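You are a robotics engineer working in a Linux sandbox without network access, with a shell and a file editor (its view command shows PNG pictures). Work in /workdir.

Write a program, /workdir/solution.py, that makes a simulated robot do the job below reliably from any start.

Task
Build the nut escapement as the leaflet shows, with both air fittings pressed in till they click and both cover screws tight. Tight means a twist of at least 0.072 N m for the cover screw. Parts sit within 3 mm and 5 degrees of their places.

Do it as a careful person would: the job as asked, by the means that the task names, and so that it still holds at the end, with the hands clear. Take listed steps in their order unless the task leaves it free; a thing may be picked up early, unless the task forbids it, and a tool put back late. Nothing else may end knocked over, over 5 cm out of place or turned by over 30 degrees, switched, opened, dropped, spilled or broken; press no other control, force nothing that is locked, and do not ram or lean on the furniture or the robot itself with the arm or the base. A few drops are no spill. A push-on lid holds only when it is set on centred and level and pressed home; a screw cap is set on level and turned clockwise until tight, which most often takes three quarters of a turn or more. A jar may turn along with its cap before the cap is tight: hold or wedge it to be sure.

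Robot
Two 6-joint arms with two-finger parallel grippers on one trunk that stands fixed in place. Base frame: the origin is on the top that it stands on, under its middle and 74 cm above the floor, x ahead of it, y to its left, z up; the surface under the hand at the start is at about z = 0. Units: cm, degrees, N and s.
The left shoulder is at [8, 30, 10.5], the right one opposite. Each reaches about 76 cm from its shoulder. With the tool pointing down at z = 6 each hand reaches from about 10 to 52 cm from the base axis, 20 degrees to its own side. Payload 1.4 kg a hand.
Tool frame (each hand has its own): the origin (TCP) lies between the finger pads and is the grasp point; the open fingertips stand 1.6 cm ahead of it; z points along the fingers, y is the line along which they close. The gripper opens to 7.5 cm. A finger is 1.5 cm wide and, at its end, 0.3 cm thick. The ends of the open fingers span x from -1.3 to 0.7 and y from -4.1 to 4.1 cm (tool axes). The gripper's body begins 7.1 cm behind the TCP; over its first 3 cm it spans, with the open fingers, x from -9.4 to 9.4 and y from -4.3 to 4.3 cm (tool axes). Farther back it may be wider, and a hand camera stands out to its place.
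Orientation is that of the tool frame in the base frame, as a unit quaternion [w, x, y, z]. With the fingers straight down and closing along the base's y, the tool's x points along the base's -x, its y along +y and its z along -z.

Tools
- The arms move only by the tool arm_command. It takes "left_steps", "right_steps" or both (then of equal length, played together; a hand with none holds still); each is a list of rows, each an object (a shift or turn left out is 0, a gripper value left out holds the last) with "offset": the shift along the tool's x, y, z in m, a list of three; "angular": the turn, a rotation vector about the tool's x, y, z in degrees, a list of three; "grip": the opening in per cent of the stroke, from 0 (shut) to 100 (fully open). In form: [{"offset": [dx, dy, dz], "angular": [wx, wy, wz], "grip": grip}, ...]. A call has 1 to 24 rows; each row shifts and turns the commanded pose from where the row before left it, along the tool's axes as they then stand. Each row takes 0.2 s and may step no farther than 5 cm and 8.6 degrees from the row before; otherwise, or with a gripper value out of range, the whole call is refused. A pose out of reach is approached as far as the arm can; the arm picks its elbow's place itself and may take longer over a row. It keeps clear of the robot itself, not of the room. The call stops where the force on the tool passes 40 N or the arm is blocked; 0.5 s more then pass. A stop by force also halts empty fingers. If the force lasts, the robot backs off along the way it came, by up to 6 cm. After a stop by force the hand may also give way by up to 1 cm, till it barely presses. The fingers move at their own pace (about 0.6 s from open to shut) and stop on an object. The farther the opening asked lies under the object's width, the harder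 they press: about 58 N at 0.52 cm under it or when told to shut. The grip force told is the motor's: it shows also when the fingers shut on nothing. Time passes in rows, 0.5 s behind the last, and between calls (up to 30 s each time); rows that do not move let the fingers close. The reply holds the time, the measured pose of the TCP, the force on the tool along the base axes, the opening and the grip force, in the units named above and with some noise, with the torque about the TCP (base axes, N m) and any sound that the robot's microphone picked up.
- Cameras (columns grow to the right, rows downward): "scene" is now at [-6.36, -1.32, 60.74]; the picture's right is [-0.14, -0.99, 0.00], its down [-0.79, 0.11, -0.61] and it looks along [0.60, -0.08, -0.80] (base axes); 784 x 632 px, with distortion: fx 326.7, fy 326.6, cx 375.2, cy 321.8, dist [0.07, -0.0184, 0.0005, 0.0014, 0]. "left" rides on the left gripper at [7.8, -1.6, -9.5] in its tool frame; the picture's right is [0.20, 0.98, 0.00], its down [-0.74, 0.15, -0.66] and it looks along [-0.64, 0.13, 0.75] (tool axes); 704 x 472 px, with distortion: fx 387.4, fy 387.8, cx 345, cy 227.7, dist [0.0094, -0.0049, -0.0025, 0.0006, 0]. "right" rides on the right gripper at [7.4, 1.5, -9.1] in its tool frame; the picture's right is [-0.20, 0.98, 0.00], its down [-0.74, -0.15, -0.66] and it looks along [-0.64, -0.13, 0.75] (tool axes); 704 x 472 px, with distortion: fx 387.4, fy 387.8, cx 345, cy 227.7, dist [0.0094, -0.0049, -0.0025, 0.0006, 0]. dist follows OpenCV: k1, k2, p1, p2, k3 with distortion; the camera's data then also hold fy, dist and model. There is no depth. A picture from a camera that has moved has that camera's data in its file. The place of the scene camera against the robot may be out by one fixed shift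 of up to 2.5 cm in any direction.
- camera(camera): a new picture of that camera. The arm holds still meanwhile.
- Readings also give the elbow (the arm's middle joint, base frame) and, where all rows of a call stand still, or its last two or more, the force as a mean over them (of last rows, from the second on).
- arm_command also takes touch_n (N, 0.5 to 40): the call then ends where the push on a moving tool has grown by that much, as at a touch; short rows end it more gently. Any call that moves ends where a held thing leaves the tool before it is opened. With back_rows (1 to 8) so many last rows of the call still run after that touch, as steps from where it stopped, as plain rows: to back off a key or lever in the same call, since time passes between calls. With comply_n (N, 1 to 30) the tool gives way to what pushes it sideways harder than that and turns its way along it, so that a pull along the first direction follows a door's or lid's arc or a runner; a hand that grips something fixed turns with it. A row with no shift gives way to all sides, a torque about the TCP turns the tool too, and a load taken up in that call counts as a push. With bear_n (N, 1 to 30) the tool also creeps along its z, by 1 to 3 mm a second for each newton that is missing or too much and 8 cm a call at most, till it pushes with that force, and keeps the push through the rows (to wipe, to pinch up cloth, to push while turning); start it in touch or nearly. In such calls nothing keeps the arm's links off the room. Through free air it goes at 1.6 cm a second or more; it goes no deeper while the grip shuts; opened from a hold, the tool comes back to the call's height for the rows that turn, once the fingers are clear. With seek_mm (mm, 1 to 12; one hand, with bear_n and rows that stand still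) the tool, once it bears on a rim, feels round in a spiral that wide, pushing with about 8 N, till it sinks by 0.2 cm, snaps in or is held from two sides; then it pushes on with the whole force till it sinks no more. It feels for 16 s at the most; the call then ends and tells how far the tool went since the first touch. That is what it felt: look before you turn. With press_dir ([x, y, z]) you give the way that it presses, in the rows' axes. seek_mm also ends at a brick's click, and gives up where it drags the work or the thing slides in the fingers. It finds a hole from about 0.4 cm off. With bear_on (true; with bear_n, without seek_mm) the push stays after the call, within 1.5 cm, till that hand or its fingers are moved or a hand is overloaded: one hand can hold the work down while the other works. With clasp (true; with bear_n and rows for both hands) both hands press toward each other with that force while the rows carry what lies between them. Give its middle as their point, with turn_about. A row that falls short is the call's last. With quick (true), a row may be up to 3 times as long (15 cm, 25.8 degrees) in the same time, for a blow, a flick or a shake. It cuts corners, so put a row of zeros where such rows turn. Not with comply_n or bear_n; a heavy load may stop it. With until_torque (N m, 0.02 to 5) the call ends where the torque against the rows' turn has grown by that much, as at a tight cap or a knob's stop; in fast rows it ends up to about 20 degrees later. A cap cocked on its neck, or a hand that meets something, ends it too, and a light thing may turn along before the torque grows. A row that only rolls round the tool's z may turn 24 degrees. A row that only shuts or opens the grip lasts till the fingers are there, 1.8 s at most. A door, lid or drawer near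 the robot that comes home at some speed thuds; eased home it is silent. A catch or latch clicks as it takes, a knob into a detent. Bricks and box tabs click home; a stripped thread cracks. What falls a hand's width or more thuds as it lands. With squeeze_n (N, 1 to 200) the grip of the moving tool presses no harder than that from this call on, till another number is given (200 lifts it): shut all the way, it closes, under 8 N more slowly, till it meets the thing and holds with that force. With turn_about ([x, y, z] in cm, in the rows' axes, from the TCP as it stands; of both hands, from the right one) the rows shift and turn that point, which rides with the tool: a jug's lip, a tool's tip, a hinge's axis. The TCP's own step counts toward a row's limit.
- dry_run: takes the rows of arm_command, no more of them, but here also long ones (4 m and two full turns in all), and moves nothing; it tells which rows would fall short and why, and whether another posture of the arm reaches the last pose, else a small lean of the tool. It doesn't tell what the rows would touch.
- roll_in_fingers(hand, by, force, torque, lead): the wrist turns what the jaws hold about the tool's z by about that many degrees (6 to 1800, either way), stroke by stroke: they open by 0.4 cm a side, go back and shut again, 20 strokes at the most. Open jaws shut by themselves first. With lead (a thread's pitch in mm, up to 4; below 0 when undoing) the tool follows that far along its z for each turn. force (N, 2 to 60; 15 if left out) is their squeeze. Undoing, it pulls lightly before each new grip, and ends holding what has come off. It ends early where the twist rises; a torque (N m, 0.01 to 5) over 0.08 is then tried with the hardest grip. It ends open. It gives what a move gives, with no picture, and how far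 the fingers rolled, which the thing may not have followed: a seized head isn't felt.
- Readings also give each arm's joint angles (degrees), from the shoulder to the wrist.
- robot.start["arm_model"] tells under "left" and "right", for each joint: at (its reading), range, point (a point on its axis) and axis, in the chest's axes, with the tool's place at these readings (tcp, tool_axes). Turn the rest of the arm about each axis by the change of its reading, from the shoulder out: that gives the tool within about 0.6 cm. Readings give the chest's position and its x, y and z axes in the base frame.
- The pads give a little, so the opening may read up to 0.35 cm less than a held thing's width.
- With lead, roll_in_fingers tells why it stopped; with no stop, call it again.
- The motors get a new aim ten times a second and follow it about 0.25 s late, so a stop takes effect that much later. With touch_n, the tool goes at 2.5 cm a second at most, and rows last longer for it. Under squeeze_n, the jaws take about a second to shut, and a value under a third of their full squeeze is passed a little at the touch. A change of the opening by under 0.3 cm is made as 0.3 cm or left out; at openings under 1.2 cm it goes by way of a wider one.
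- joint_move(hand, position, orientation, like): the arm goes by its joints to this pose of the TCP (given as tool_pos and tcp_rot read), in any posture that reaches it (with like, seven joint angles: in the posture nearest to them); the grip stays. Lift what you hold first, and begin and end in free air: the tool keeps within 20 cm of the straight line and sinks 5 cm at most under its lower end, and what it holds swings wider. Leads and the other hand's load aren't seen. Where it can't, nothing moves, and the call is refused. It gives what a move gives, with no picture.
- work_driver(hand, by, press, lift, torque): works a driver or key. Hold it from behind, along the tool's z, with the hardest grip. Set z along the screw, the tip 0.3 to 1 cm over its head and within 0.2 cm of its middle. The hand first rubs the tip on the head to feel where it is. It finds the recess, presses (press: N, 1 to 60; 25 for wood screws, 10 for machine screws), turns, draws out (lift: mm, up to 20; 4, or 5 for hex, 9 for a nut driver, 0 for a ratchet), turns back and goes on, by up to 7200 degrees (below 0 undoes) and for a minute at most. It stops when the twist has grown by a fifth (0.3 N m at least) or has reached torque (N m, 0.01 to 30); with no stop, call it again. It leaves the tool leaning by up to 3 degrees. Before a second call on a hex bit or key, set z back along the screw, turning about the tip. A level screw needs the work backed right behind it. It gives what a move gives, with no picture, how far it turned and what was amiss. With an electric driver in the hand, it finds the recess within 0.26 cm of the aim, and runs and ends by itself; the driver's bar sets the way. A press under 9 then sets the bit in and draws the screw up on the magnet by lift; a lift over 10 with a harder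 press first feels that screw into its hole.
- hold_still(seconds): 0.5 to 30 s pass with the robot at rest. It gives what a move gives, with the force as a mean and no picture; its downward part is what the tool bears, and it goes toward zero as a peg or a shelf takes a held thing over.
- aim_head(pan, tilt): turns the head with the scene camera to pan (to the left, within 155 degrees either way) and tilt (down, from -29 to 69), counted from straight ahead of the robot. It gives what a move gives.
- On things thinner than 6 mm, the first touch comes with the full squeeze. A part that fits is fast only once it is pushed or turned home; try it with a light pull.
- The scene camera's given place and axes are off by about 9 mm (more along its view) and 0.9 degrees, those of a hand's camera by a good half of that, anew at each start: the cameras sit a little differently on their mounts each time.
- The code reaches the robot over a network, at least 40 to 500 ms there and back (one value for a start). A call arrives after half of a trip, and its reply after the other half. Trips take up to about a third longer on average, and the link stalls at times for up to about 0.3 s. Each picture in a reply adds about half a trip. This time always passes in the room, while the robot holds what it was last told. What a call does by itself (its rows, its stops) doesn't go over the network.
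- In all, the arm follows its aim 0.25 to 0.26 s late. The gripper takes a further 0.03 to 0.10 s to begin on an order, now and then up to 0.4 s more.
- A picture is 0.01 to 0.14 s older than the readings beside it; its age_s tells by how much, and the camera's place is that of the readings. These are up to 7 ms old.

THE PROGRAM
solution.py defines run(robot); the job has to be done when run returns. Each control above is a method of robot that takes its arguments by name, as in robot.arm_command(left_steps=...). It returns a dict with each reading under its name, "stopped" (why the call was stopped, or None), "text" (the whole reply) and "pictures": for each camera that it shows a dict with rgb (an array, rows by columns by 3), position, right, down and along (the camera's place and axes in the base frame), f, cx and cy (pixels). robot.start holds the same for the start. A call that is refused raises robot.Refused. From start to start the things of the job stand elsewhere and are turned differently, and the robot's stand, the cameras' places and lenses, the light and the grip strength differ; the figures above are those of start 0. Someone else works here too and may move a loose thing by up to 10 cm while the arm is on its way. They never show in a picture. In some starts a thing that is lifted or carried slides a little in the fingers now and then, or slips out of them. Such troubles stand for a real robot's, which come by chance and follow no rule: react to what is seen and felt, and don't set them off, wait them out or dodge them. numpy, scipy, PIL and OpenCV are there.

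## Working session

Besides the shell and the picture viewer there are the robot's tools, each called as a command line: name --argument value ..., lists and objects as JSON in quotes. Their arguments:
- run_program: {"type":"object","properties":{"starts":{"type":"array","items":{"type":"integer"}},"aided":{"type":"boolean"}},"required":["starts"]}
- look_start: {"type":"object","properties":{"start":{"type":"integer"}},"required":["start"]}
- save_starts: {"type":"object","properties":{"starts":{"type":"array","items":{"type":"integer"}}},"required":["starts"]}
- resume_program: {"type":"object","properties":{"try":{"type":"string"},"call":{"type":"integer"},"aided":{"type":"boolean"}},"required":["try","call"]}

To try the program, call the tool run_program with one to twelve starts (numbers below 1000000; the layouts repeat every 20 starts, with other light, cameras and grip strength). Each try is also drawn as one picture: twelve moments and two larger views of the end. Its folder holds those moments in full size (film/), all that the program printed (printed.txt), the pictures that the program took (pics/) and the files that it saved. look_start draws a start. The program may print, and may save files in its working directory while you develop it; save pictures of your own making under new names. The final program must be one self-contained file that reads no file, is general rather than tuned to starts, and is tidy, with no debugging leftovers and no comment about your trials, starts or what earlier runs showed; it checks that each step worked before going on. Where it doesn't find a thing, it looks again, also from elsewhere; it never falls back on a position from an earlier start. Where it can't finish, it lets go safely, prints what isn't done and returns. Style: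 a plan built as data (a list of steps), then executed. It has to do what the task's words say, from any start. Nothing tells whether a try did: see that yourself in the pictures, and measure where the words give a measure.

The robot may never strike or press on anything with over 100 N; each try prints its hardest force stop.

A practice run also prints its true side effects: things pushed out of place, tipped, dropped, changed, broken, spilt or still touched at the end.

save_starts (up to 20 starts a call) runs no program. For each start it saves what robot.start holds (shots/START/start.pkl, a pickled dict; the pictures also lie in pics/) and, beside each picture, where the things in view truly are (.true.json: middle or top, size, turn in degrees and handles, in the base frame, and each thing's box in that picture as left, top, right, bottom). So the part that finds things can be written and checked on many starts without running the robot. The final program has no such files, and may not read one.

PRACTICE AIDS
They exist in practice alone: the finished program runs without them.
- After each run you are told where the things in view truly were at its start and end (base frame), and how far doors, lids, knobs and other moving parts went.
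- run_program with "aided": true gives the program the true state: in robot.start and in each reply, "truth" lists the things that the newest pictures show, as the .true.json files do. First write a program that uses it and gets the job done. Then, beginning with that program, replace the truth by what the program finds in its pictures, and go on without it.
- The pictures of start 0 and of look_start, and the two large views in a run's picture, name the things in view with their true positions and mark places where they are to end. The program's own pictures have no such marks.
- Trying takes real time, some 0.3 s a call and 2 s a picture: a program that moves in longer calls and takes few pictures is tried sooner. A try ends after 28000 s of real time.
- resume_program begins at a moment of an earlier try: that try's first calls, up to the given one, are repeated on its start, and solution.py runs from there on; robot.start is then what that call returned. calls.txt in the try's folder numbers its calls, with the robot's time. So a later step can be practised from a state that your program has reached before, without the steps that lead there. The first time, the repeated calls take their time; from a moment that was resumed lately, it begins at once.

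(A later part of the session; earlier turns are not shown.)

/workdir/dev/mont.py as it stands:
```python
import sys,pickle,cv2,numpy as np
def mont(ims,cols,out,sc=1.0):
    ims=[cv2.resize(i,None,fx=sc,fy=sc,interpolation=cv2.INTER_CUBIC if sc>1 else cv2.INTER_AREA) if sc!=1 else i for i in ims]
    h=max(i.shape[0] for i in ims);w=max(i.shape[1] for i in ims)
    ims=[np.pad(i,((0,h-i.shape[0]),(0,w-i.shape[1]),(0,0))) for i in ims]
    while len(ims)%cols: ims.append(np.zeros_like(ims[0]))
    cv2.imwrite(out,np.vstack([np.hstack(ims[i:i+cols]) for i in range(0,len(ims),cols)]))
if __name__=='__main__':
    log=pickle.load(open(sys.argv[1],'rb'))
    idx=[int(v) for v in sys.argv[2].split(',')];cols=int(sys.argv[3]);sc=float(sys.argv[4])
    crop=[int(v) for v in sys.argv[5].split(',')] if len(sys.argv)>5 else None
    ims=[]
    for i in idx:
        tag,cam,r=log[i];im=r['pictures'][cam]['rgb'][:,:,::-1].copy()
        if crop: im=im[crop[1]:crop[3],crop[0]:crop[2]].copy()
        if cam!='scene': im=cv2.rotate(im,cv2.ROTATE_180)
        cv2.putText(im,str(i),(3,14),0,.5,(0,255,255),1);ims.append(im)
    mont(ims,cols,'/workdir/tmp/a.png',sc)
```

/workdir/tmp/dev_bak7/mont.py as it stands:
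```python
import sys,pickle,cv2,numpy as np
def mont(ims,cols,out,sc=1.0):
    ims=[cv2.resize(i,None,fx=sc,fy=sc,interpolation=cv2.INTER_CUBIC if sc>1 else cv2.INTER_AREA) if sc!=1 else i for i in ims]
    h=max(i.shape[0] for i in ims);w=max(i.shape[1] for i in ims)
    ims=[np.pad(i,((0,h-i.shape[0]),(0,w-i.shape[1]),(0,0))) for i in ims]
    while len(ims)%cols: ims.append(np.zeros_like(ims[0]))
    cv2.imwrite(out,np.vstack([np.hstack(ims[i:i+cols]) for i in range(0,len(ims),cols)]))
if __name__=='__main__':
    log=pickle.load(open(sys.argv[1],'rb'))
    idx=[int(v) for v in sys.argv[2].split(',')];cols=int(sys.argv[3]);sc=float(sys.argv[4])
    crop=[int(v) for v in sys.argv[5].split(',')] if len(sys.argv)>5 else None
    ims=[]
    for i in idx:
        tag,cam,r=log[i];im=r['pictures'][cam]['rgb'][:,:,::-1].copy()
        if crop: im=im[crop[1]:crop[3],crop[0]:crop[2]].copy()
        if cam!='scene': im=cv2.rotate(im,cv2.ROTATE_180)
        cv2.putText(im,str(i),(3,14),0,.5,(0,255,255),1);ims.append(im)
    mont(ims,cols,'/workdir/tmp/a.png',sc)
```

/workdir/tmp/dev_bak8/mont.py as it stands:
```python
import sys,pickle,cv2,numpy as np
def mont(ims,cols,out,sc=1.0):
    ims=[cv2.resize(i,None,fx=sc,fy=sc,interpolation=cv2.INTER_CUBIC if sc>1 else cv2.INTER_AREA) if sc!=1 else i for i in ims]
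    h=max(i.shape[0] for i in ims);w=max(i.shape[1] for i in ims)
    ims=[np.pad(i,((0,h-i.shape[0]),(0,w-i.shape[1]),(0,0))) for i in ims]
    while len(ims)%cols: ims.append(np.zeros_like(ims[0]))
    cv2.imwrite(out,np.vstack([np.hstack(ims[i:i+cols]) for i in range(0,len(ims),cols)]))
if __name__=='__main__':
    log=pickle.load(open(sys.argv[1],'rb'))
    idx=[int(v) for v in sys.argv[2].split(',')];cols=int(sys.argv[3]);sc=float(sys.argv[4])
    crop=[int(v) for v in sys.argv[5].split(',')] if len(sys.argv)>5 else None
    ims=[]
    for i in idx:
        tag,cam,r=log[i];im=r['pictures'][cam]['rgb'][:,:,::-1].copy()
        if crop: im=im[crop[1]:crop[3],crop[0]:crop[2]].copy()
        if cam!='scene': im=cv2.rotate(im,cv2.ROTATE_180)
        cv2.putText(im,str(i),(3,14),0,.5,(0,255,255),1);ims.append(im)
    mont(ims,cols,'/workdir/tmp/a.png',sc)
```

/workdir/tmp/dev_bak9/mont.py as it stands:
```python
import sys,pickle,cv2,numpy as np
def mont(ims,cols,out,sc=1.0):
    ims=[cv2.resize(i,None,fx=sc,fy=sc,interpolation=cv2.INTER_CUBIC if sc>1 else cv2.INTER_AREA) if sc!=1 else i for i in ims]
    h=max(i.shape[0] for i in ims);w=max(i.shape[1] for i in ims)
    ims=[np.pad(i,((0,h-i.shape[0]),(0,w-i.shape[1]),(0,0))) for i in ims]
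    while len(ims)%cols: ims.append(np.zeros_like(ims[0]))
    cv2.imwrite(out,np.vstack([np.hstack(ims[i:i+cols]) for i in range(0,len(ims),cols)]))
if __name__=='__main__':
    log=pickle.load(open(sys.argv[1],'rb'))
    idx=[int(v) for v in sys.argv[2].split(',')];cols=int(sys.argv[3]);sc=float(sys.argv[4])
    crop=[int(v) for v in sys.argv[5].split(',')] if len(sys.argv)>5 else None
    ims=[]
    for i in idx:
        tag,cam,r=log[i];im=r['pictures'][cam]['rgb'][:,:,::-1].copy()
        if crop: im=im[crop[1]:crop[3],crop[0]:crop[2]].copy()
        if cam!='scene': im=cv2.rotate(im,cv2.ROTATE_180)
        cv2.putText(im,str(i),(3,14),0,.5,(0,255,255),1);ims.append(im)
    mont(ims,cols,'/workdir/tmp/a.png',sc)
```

run_program --starts '[141,143,144,146,147,150,151,153,155,157]'

```text
start 141: the program ran to its end; ended at 1721 s after 917 calls; force stops 0; side effects: none; picture: runs/039_start141/film.png
truly, at the start (base frame, cm): brass wear plate middle [22.8, 14.8, 1.6], turned -117.0 degrees; track rail middle [28.6, 11.8, 1.7], turned -117.0 degrees; track rail middle [32.7, 9.7, 1.7], turned -117.0 degrees; amber cover middle [47.7, 25.3, 0.9], turned -147.0 degrees; white shuttle middle [46.3, -18.5, 1.4], turned 123.0 degrees; red guide middle [28.8, -27.6, 0.9], turned 108.0 degrees; air cylinder middle [28.5, -35.4, 1.4], turned -27.0 degrees; orange sensor middle [22.3, -25.5, 2.6], turned -42.0 degrees; air fitting middle [21.0, -39.0, 0.6], turned -126.0 degrees; air fitting middle [23.2, -34.6, 0.6], turned 87.0 degrees; cover screw middle [45.2, -32.3, 2.4], turned -94.0 degrees; cover screw middle [44.9, -36.6, 2.4], turned -94.0 degrees; fitting stand middle [38.0, -31.5, 1.2], turned -90.0 degrees; screw holder middle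 [45.0, -34.5, 1.3], turned -94.0 degrees; cover rest middle [46.5, 15.5, 0.6], turned -90.0 degrees; plate rest middle [26.8, 12.7, 0.6], turned -117.0 degrees
truly, at the end (base frame, cm): brass wear plate middle [29.5, -5.0, 2.2], turned -90.0 degrees; track rail middle [27.8, -5.0, 3.1], turned -90.0 degrees; amber cover middle [29.5, -5.1, 4.5], turned -90.0 degrees; white shuttle middle [30.8, -12.3, 3.2], turned -90.0 degrees; red guide middle [30.3, -14.6, 2.7], turned 90.0 degrees; air cylinder middle [36.1, -12.2, 3.2], turned -91.0 degrees; orange sensor middle [29.4, -7.6, 6.2], turned -158.0 degrees; air fitting middle [36.2, -12.2, 5.2], turned -114.0 degrees; air fitting middle [38.8, -12.3, 5.2], turned -59.0 degrees; cover screw middle [31.2, -5.0, 2.8], turned -131.0 degrees; cover screw middle [27.9, -5.0, 2.8], turned -121.0 degrees; fitting stand middle [38.0, -31.5, 1.2], turned -90.0 degrees; screw holder middle [45.0, -34.4, 1.3], turned -94.0 degrees; plate rest middle [26.8, 12.7, 0.6], turned -117.0 degrees; escapement base middle [32.8, -7.8, 2.2], turned -90.0 degrees
Setback: the plate slipped out of the fingers.
The escapement is built.

start 143: the program ran to its end; ended at 1694 s after 986 calls; force stops 0; side effects: none; picture: runs/039_start143/film.png
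truly, at the start (base frame, cm): brass wear plate middle [22.8, 27.0, 1.6], turned -53.0 degrees; track rail middle [28.0, 30.9, 1.7], turned -53.0 degrees; track rail middle [31.6, 33.7, 1.7], turned -53.0 degrees; amber cover middle [53.4, 36.1, 0.9], turned 6.0 degrees; white shuttle middle [29.6, -23.6, 1.4], turned -112.0 degrees; red guide middle [44.4, -13.8, 0.9], turned 175.0 degrees; air cylinder middle [18.5, -19.9, 1.4], turned -57.0 degrees; orange sensor middle [27.4, -13.6, 2.6], turned 86.0 degrees; air fitting middle [24.6, -29.2, 0.6], turned 54.0 degrees; air fitting middle [50.4, -15.0, 0.6], turned -171.0 degrees; cover screw middle [45.7, -21.6, 2.4], turned -103.0 degrees; cover screw middle [44.7, -25.9, 2.4], turned -103.0 degrees; screw holder middle [45.2, -23.7, 1.3], turned -103.0 degrees; fitting stand middle [38.0, -21.5, 1.2], turned -90.0 degrees; cover rest middle [48.8, 28.6, 0.6], turned -77.0 degrees; plate rest middle [26.4, 29.7, 0.6], turned -53.0 degrees
truly, at the end (base frame, cm): brass wear plate middle [29.5, 5.0, 2.2], turned -90.0 degrees; track rail middle [31.1, 5.0, 3.1], turned -90.0 degrees; track rail middle [27.8, 5.0, 3.1], turned -90.0 degrees; amber cover middle [29.5, 4.9, 4.5], turned -90.0 degrees; white shuttle middle [30.8, -2.3, 3.2], turned -91.0 degrees; red guide middle [30.3, -4.6, 2.7], turned 90.0 degrees; air cylinder middle [36.1, -2.3, 3.2], turned -90.0 degrees; orange sensor middle [29.5, 2.4, 6.2], turned 51.0 degrees; air fitting middle [38.8, -2.3, 5.2], turned -27.0 degrees; air fitting middle [36.2, -2.3, 5.2], turned 128.0 degrees; cover screw middle [31.2, 5.0, 2.8], turned -144.0 degrees; cover screw middle [27.9, 5.0, 2.8], turned -167.0 degrees; plate rest middle [26.4, 29.7,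 0.6], turned -53.0 degrees; fitting stand middle [38.0, -21.5, 1.2], turned -90.0 degrees; cover rest middle [48.8, 28.6, 0.6], turned -77.0 degrees; screw holder middle [45.4, -23.8, 1.3], turned -103.0 degrees
The escapement is built.

start 144: the program ran to its end; ended at 1856 s after 1098 calls; force stops 0; side effects: none; picture: runs/039_start144/film.png
truly, at the start (base frame, cm): brass wear plate middle [21.6, 37.4, 1.6], turned -121.0 degrees; track rail middle [27.1, 34.0, 1.7], turned -121.0 degrees; track rail middle [31.1, 31.6, 1.7], turned -121.0 degrees; amber cover middle [51.3, 41.4, 0.9], turned -172.0 degrees; white shuttle middle [17.9, -11.9, 1.4], turned -147.0 degrees; red guide middle [17.9, 2.2, 0.9], turned -156.0 degrees; air cylinder middle [35.5, -27.6, 1.4], turned 104.0 degrees; orange sensor middle [29.2, -4.7, 2.6], turned 155.0 degrees; air fitting middle [34.1, -5.3, 0.6], turned -75.0 degrees; air fitting middle [28.4, -27.5, 0.6], turned -142.0 degrees; cover screw middle [45.9, -8.5, 2.4], turned -77.0 degrees; cover screw middle [46.9, -12.8, 2.4], turned -77.0 degrees; cover rest middle [44.5, 34.6, 0.6], turned -96.0 degrees; bench screwdriver middle [47.2, 17.8, 1.5], turned -86.0 degrees; plate rest middle [25.4, 35.0, 0.6], turned -121.0 degrees; fitting stand middle [37.6, -12.7, 1.2], turned -86.0 degrees
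truly, at the end (base frame, cm): brass wear plate middle [29.5, 15.0, 2.2], turned 90.0 degrees; track rail middle [27.9, 15.0, 3.1], turned -90.0 degrees; amber cover middle [29.5, 15.0, 4.5], turned -90.0 degrees; white shuttle middle [30.8, 7.7, 3.2], turned -90.0 degrees; red guide middle [30.3, 5.4, 2.7], turned -90.0 degrees; air cylinder middle [36.1, 7.8, 3.2], turned -89.0 degrees; orange sensor middle [29.4, 12.4, 6.2], turned 150.0 degrees; air fitting middle [38.8, 7.8, 5.2], turned -93.0 degrees; air fitting middle [36.2, 7.8, 5.2], turned 117.0 degrees; cover screw middle [31.2, 15.0, 2.8], turned -143.0 degrees; cover screw middle [27.9, 15.0, 2.8], turned -175.0 degrees; plate rest middle [25.4, 35.0, 0.6], turned -121.0 degrees; cover rest middle [44.5, 34.6, 0.6], turned -96.0 degrees; escapement base middle [32.8, 12.2, 2.2], turned -90.0 degrees; bench screwdriver middle [47.2, 17.8, 1.5], turned -86.0 degrees; fitting stand middle [37.7, -12.7, 1.2], turned -86.0 degrees
Setback: the first rail slipped out of the fingers.
Setback: the first rail slipped out of the fingers.
Setback: the first fitting doesn't sit in its place.
The escapement is built.

start 146: the program ran to its end; ended at 1578 s after 942 calls; force stops 0; side effects: none; picture: runs/039_start146/film.png
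truly, at the start (base frame, cm): brass wear plate middle [20.9, 15.0, 1.6], turned -83.0 degrees; track rail middle [27.4, 15.7, 1.7], turned -83.0 degrees; track rail middle [31.9, 16.3, 1.7], turned -83.0 degrees; amber cover middle [43.4, 23.3, 2.1], turned 98.0 degrees; white shuttle middle [34.4, -42.2, 1.4], turned 178.0 degrees; red guide middle [18.8, -21.7, 0.9], turned -142.0 degrees; air cylinder middle [23.2, -35.1, 1.4], turned -140.0 degrees; orange sensor middle [56.2, -26.0, 2.6], turned 129.0 degrees; air fitting middle [20.8, -28.4, 0.6], turned -178.0 degrees; air fitting middle [27.6, -16.0, 0.6], turned 11.0 degrees; cover screw middle [44.1, -21.0, 2.4], turned -89.0 degrees; cover screw middle [44.2, -25.4, 2.4], turned -89.0 degrees; fitting stand middle [38.0, -26.5, 1.2], turned -90.0 degrees; cover rest middle [43.1, 25.6, 0.6], turned -117.0 degrees; screw holder middle [44.1, -23.2, 1.3], turned -89.0 degrees; plate rest middle [25.4, 15.5, 0.6], turned -83.0 degrees
truly, at the end (base frame, cm): brass wear plate middle [29.5, 0.0, 2.2], turned -90.0 degrees; track rail middle [31.1, 0.0, 3.1], turned -90.0 degrees; track rail middle [27.8, 0.0, 3.1], turned -90.0 degrees; amber cover middle [29.5, 0.0, 4.5], turned -90.0 degrees; white shuttle middle [30.8, -7.3, 3.2], turned -89.0 degrees; red guide middle [30.3, -9.6, 2.7], turned -90.0 degrees; air cylinder middle [36.1, -7.3, 3.2], turned -90.0 degrees; orange sensor middle [29.5, -2.7, 6.2], turned 159.0 degrees; air fitting middle [36.2, -7.3, 5.2], turned 49.0 degrees; air fitting middle [38.8, -7.3, 5.2], turned -105.0 degrees; cover screw middle [31.2, 0.0, 2.8], turned -141.0 degrees; cover screw middle [27.9, 0.0, 2.8], turned -80.0 degrees; fitting stand middle [38.0,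 -26.5, 1.2], turned -90.0 degrees; cover rest middle [43.1, 25.6, 0.6], turned -117.0 degrees; plate rest middle [25.4, 15.5, 0.6], turned -83.0 degrees; screw holder middle [44.2, -23.2, 1.3], turned -89.0 degrees
The escapement is built.

start 147: the program ran to its end; ended at 1845 s after 994 calls; force stops 0; side effects: none; picture: runs/039_start147/film.png
truly, at the start (base frame, cm): brass wear plate middle [20.5, 20.9, 1.6], turned -62.0 degrees; track rail middle [26.3, 24.0, 1.7], turned -62.0 degrees; track rail middle [30.3, 26.2, 1.7], turned -62.0 degrees; amber cover middle [46.6, 25.8, 1.8], turned -86.0 degrees; white shuttle middle [30.9, -26.8, 1.4], turned 5.0 degrees; red guide middle [19.1, -19.8, 0.9], turned 115.0 degrees; air cylinder middle [30.8, -41.8, 1.4], turned -34.0 degrees; orange sensor middle [26.3, -17.7, 2.6], turned -139.0 degrees; air fitting middle [51.3, -31.4, 0.6], turned 15.0 degrees; air fitting middle [23.8, -25.4, 0.6], turned -168.0 degrees; cover screw middle [48.0, -25.8, 2.4], turned -87.0 degrees; fitting stand middle [38.0, -26.5, 1.2], turned -90.0 degrees; cover rest middle [42.8, 21.5, 0.6], turned -90.0 degrees; screw holder middle [47.9, -23.6, 1.3], turned -87.0 degrees; plate rest middle [24.5, 23.1, 0.6], turned -62.0 degrees; bench screwdriver middle [48.9, -5.5, 1.5], turned -111.0 degrees
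truly, at the end (base frame, cm): brass wear plate middle [29.5, 0.0, 2.2], turned -90.0 degrees; track rail middle [31.1, 0.0, 3.1], turned -90.0 degrees; track rail middle [27.9, 0.0, 3.1], turned -90.0 degrees; amber cover middle [29.5, 0.0, 4.5], turned -90.0 degrees; white shuttle middle [30.8, -7.3, 3.2], turned -90.0 degrees; red guide middle [30.3, -9.6, 2.7], turned 90.0 degrees; air cylinder middle [36.1, -7.3, 3.2], turned -90.0 degrees; orange sensor middle [29.6, -2.6, 6.2], turned 171.0 degrees; air fitting middle [38.8, -7.3, 5.2], turned -65.0 degrees; air fitting middle [36.2, -7.3, 5.2], turned -95.0 degrees; cover screw middle [31.2, 0.0, 2.8], turned -141.0 degrees; cover screw middle [27.9, 0.0, 2.8], turned -132.0 degrees; plate rest middle [24.5, 23.1, 0.6], turned -62.0 degrees; fitting stand middle [38.0, -26.5, 1.2], turned -90.0 degrees; cover rest middle [42.8, 21.5, 0.6], turned -90.0 degrees; screw holder middle [48.1, -23.6, 1.3], turned -88.0 degrees
The escapement is built.

start 150: the program ran to its end; ended at 1653 s after 1003 calls; force stops 0; side effects: none; picture: runs/039_start150/film.png
truly, at the start (base frame, cm): brass wear plate middle [16.4, 23.6, 1.6], turned -67.0 degrees; track rail middle [22.4, 26.1, 1.7], turned -67.0 degrees; track rail middle [26.6, 27.9, 1.7], turned -67.0 degrees; amber cover middle [47.1, 31.4, 2.1], turned -75.0 degrees; white shuttle middle [19.2, -15.1, 1.4], turned 60.0 degrees; red guide middle [18.0, 3.1, 0.9], turned 74.0 degrees; air cylinder middle [21.2, -25.9, 1.4], turned -86.0 degrees; orange sensor middle [36.1, -32.5, 2.6], turned 88.0 degrees; air fitting middle [17.7, 9.3, 0.6], turned 133.0 degrees; air fitting middle [31.3, -27.0, 0.6], turned 120.0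 degrees; cover screw middle [46.0, -22.7, 2.4], turned -108.0 degrees; cover screw middle [44.6, -26.9, 2.4], turned -108.0 degrees; screw holder middle [45.3, -24.8, 1.3], turned -108.0 degrees; fitting stand middle [38.0, -21.5, 1.2], turned -90.0 degrees; cover rest middle [48.1, 30.1, 0.6], turned -60.0 degrees; plate rest middle [20.5, 25.3, 0.6], turned -67.0 degrees
truly, at the end (base frame, cm): brass wear plate middle [29.5, 5.0, 2.2], turned 90.0 degrees; track rail middle [31.1, 5.0, 3.1], turned -90.0 degrees; track rail middle [27.9, 5.0, 3.1], turned -90.0 degrees; amber cover middle [29.5, 5.0, 4.5], turned -90.0 degrees; white shuttle middle [30.8, -2.3, 3.2], turned -90.0 degrees; red guide middle [30.3, -4.6, 2.7], turned -90.0 degrees; air cylinder middle [36.1, -2.3, 3.2], turned -90.0 degrees; orange sensor middle [29.5, 2.3, 6.2], turned 141.0 degrees; air fitting middle [36.2, -2.3, 5.2], turned -52.0 degrees; air fitting middle [38.8, -2.3, 5.2], turned -39.0 degrees; cover screw middle [31.2, 5.0, 2.8], turned -148.0 degrees; cover screw middle [27.9, 5.0, 2.8], turned -167.0 degrees; plate rest middle [20.5, 25.3, 0.6], turned -67.0 degrees; fitting stand middle [38.0, -21.5, 1.2], turned -90.0 degrees; cover rest middle [48.0, 30.1, 0.6], turned -60.0 degrees; screw holder middle [45.4, -24.8, 1.3], turned -108.0 degrees
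Setback: the plate can't be seated as it is held.
The escapement is built.

start 151: the program ran to its end; ended at 1563 s after 904 calls; force stops 0; side effects: none; picture: runs/039_start151/film.png
truly, at the start (base frame, cm): track rail middle [25.2, 36.2, 1.7], turned -125.0 degrees; track rail middle [29.0, 33.5, 1.7], turned -125.0 degrees; amber cover middle [45.5, 42.2, 1.8], turned 179.0 degrees; white shuttle middle [12.8, 12.3, 1.4], turned 27.0 degrees; red guide middle [11.1, 3.8, 0.9], turned 176.0 degrees; air cylinder middle [42.7, -25.2, 1.4], turned -106.0 degrees; orange sensor middle [44.1, 1.9, 2.6], turned -76.0 degrees; air fitting middle [13.3, -9.2, 0.6], turned 66.0 degrees; air fitting middle [14.4, -21.8, 0.6], turned 114.0 degrees; cover screw middle [41.6, -9.0, 2.4], turned -110.0 degrees; cover screw middle [40.1, -13.1, 2.4], turned -110.0 degrees; bench screwdriver middle [43.5, 19.1, 1.5], turned -75.0 degrees; cover rest middle [43.4, 37.8, 0.6], turned -86.0 degrees; plate rest middle [23.6, 37.3, 0.6], turned -125.0 degrees; screw holder middle [40.9, -11.1, 1.3], turned -110.0 degrees; fitting stand middle [33.0, -11.5, 1.2], turned -90.0 degrees
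truly, at the end (base frame, cm): brass wear plate middle [24.5, 15.0, 2.2], turned 90.0 degrees; track rail middle [22.8, 15.0, 3.1], turned 90.0 degrees; amber cover middle [24.5, 15.0, 4.5], turned -90.0 degrees; white shuttle middle [25.8, 7.7, 3.2], turned -89.0 degrees; red guide middle [25.3, 5.4, 2.7], turned 90.0 degrees; air cylinder middle [31.1, 7.8, 3.2], turned -91.0 degrees; orange sensor middle [24.4, 12.3, 6.2], turned -131.0 degrees; air fitting middle [33.8, 7.7, 5.2], turned 99.0 degrees; air fitting middle [31.2, 7.8, 5.2], turned 162.0 degrees; cover screw middle [26.2, 15.0, 2.8], turned 155.0 degrees; cover screw middle [22.9, 15.0, 2.8], turned -132.0 degrees; plate rest middle [23.6, 37.3, 0.6], turned -125.0 degrees; cover rest middle [43.4, 37.8, 0.6], turned -86.0 degrees; bench screwdriver middle [43.5, 19.1, 1.5], turned -75.0 degrees; escapement base middle [27.8, 12.2, 2.2], turned -90.0 degrees; fitting stand middle [33.0, -11.5, 1.2], turned -90.0 degrees
Setback: the first fitting doesn't sit in its place.
The escapement is built.

start 153: the program ran to its end; ended at 1627 s after 915 calls; force stops 0; side effects: none; picture: runs/039_start153/film.png
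truly, at the start (base frame, cm): brass wear plate middle [17.5, 47.0, 1.6], turned -95.0 degrees; track rail middle [24.0, 46.5, 1.7], turned -95.0 degrees; amber cover middle [48.4, 49.9, 1.7], turned -47.0 degrees; white shuttle middle [10.4, -0.2, 1.4], turned -166.0 degrees; red guide middle [18.7, -2.7, 0.9], turned 121.0 degrees; air cylinder middle [28.8, 2.9, 1.4], turned -137.0 degrees; orange sensor middle [26.6, -7.4, 2.6], turned -8.0 degrees; air fitting middle [21.1, -11.3, 0.6], turned 158.0 degrees; air fitting middle [35.5, 10.1, 0.6], turned -101.0 degrees; cover screw middle [46.0, -2.6, 2.4], turned -115.0 degrees; bench screwdriver middle [45.2, 19.7, 1.5], turned -89.0 degrees; escapement base middle [32.8, 22.2, 2.2], turned -90.0 degrees; cover rest middle [44.1, 46.3, 0.6], turned -111.0 degrees; leaflet middle [63.5, 16.9, 13.3], turned -94.0 degrees; plate rest middle [22.0, 46.7, 0.6], turned -95.0 degrees; fitting stand middle [38.0, -1.5, 1.2], turned -90.0 degrees
truly, at the end (base frame, cm): brass wear plate middle [29.5, 25.0, 2.2], turned 90.0 degrees; track rail middle [31.2, 25.0, 3.1], turned -90.0 degrees; track rail middle [27.8, 25.0, 3.1], turned 90.0 degrees; amber cover middle [29.5, 25.0, 4.5], turned -90.0 degrees; white shuttle middle [30.8, 17.7, 3.2], turned -90.0 degrees; red guide middle [30.3, 15.4, 2.7], turned 90.0 degrees; air cylinder middle [36.1, 17.8, 3.2], turned -90.0 degrees; orange sensor middle [29.6, 22.3, 6.2], turned 100.0 degrees; air fitting middle [36.2, 17.8, 5.2], turned 121.0 degrees; air fitting middle [38.8, 17.8, 5.2], turned -67.0 degrees; cover screw middle [31.2, 25.0, 2.8], turned 168.0 degrees; cover screw middle [27.9, 25.0, 2.8], turned 92.0 degrees; plate rest middle [22.0, 46.7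, 0.6], turned -95.0 degrees; cover rest middle [44.1, 46.3, 0.6], turned -111.0 degrees; escapement base middle [32.8, 22.2, 2.2], turned -90.0 degrees; bench screwdriver middle [45.2, 19.7, 1.5], turned -89.0 degrees
The escapement is built.

start 155: the program ran to its end; ended at 1763 s after 1002 calls; force stops 0; side effects: none; picture: runs/039_start155/film.png
truly, at the start (base frame, cm): brass wear plate middle [21.4, 22.1, 1.6], turned -53.0 degrees; track rail middle [26.6, 26.0, 1.7], turned -53.0 degrees; track rail middle [30.3, 28.8, 1.7], turned -53.0 degrees; amber cover middle [42.0, 25.1, 2.1], turned 86.0 degrees; white shuttle middle [18.9, 5.2, 1.4], turned 178.0 degrees; red guide middle [34.6, -35.7, 0.9], turned 31.0 degrees; air cylinder middle [52.7, -8.7, 1.4], turned 180.0 degrees; orange sensor middle [57.4, -26.0, 2.6], turned 7.0 degrees; air fitting middle [27.8, -24.1, 0.6], turned 102.0 degrees; air fitting middle [29.6, -16.2, 0.6], turned -137.0 degrees; cover screw middle [50.0, -19.6, 2.4], turned -90.0 degrees; cover screw middle [50.1, -24.0, 2.4], turned -90.0 degrees; cover rest middle [40.4, 22.8, 0.6], turned -113.0 degrees; fitting stand middle [38.0, -21.5, 1.2], turned -90.0 degrees; screw holder middle [50.0, -21.8, 1.3], turned -90.0 degrees; plate rest middle [25.0, 24.8, 0.6], turned -53.0 degrees
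truly, at the end (base frame, cm): brass wear plate middle [29.5, 5.0, 2.2], turned -90.0 degrees; track rail middle [31.1, 5.0, 3.1], turned -90.0 degrees; track rail middle [27.8, 5.0, 3.1], turned -90.0 degrees; amber cover middle [29.5, 5.0, 4.5], turned -90.0 degrees; white shuttle middle [30.8, -2.2, 3.2], turned -90.0 degrees; red guide middle [30.3, -4.6, 2.7], turned 90.0 degrees; air cylinder middle [36.1, -2.3, 3.2], turned -90.0 degrees; orange sensor middle [29.4, 2.4, 6.2], turned 44.0 degrees; air fitting middle [36.2, -2.3, 5.2], turned 163.0 degrees; air fitting middle [38.8, -2.3, 5.2], turned -84.0 degrees; cover screw middle [31.2, 5.0, 2.8], turned -89.0 degrees; cover screw middle [27.9, 5.0, 2.8], turned -93.0 degrees; plate rest middle [25.0, 24.8, 0.6], turned -53.0 degrees; cover rest middle [40.4, 22.7, 0.6], turned -113.0 degrees; fitting stand middle [38.0, -21.5, 1.2], turned -90.0 degrees; screw holder middle [50.3, -21.8, 1.3], turned -87.0 degrees
Setback: the first fitting doesn't sit in its place.
The escapement is built.

start 157: the program ran to its end; ended at 1732 s after 949 calls; force stops 0; side effects: none; picture: runs/039_start157/film.png
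truly, at the start (base frame, cm): brass wear plate middle [21.4, 28.8, 1.6], turned -98.0 degrees; track rail middle [27.9, 27.9, 1.7], turned -98.0 degrees; track rail middle [32.4, 27.3, 1.7], turned -98.0 degrees; amber cover middle [50.1, 35.8, 1.6], turned -124.0 degrees; white shuttle middle [7.0, -12.1, 1.4], turned -17.0 degrees; red guide middle [49.6, -29.7, 0.9], turned -108.0 degrees; air cylinder middle [29.7, -29.0, 1.4], turned -137.0 degrees; orange sensor middle [31.3, -14.0, 2.6], turned -15.0 degrees; air fitting middle [28.9, -35.8, 0.6], turned 160.0 degrees; air fitting middle [16.8, -15.7, 0.6], turned -105.0 degrees; cover screw middle [46.5, -18.5, 2.4], turned -78.0 degrees; cover screw middle [47.4, -22.8, 2.4], turned -78.0 degrees; cover rest middle [45.6, 28.9, 0.6], turned -97.0 degrees; fitting stand middle [38.0, -21.5, 1.2], turned -90.0 degrees; screw holder middle [47.0, -20.7, 1.3], turned -78.0 degrees; plate rest middle [25.9, 28.2, 0.6], turned -98.0 degrees
truly, at the end (base frame, cm): brass wear plate middle [29.5, 5.0, 2.2], turned -90.0 degrees; track rail middle [31.2, 5.0, 3.1], turned -90.0 degrees; track rail middle [27.9, 5.0, 3.1], turned 90.0 degrees; amber cover middle [29.5, 5.0, 4.5], turned -90.0 degrees; white shuttle middle [30.8, -2.2, 3.2], turned -90.0 degrees; red guide middle [30.3, -4.6, 2.7], turned -90.0 degrees; air cylinder middle [36.1, -2.2, 3.2], turned -90.0 degrees; orange sensor middle [29.5, 2.3, 6.2], turned 0.0 degrees; air fitting middle [36.2, -2.2, 5.2], turned 45.0 degrees; air fitting middle [38.8, -2.2, 5.2], turned 50.0 degrees; cover screw middle [31.2, 5.0, 2.8], turned -91.0 degrees; cover screw middle [27.9, 5.0, 2.8], turned -81.0 degrees; plate rest middle [25.9, 28.2, 0.6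], turned -98.0 degrees; cover rest middle [45.6, 28.9, 0.6], turned -97.0 degrees; fitting stand middle [38.0, -21.5, 1.2], turned -90.0 degrees; screw holder middle [47.0, -20.7, 1.3], turned -78.0 degrees
The escapement is built.
```

```bash
cd /workdir; cmp solution.py tmp/tidy2.py && echo same; grep -n "open(\|pickle\|truth\|import " solution.py; cat > tmp/mq.py <<'E'
import sys,cv2,glob
sys.path.insert(0,'/workdir/dev')
from mont import mont
ims=[]
for s in (141,144,151):
    fs=[f for f in sorted(glob.glob(f'/workdir/runs/039_start{s}/pics/*.png'),key=lambda f:int(f.split('/')[-1].split('_')[0])) if 'scene' not in f]
    for f in (fs[int(len(fs)*.5)],fs[-8],fs[-1]):
        im=cv2.rotate(cv2.imread(f),cv2.ROTATE_180);cv2.putText(im,f'{s} '+f.split('/')[-1][:-4],(3,18),0,.6,(0,255,255),2);ims.append(im)
mont(ims,3,'/workdir/tmp/a.png',.9)
E
python3 tmp/mq.py
```

```text
same
1:import functools
2:import itertools
3:import math
5:import cv2
6:import numpy as np
7:from scipy.ndimage import maximum_filter
8:from scipy.spatial import ConvexHull
9:from scipy.spatial.transform import Rotation
```

View /workdir/tmp/a.png

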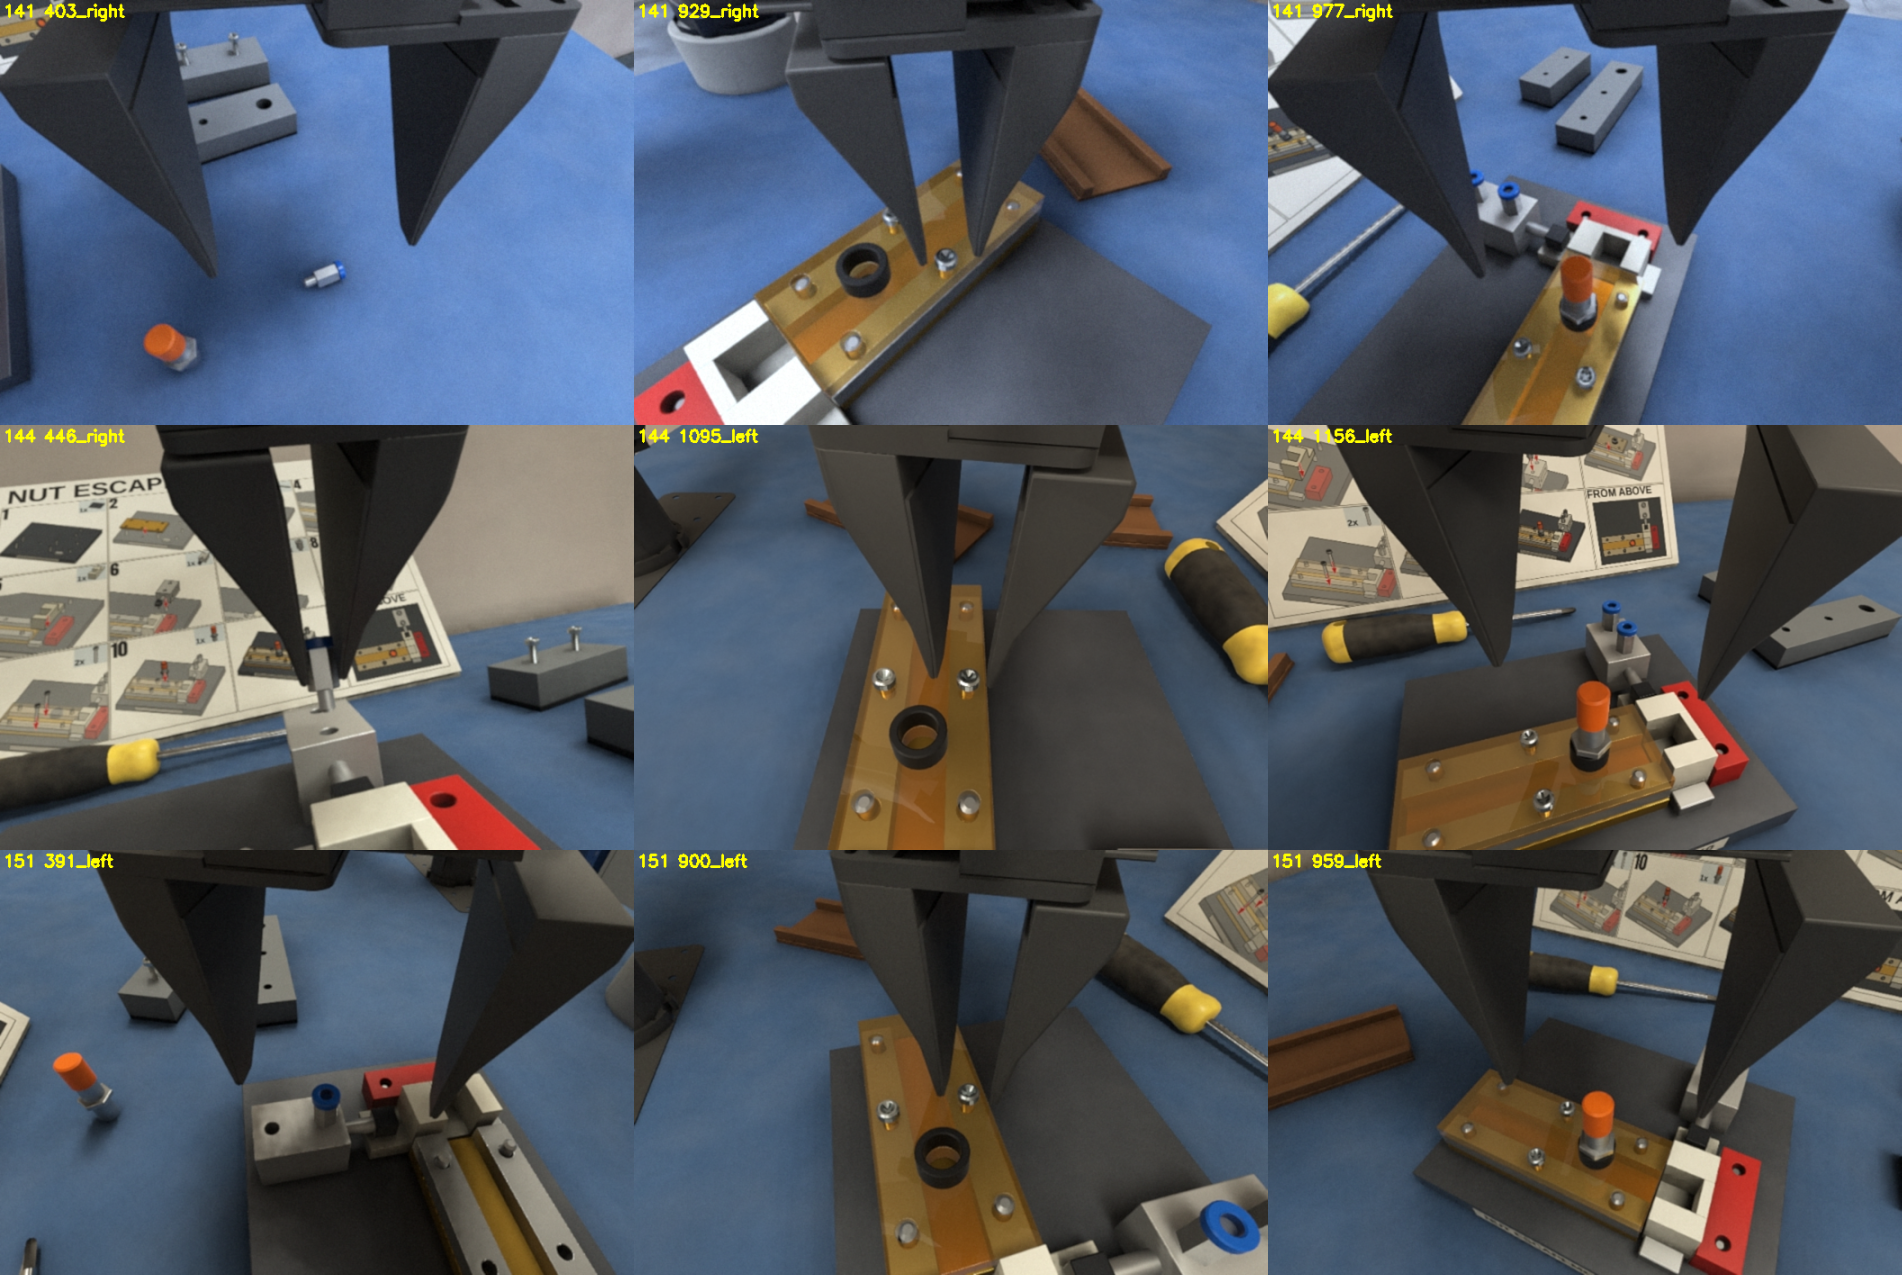

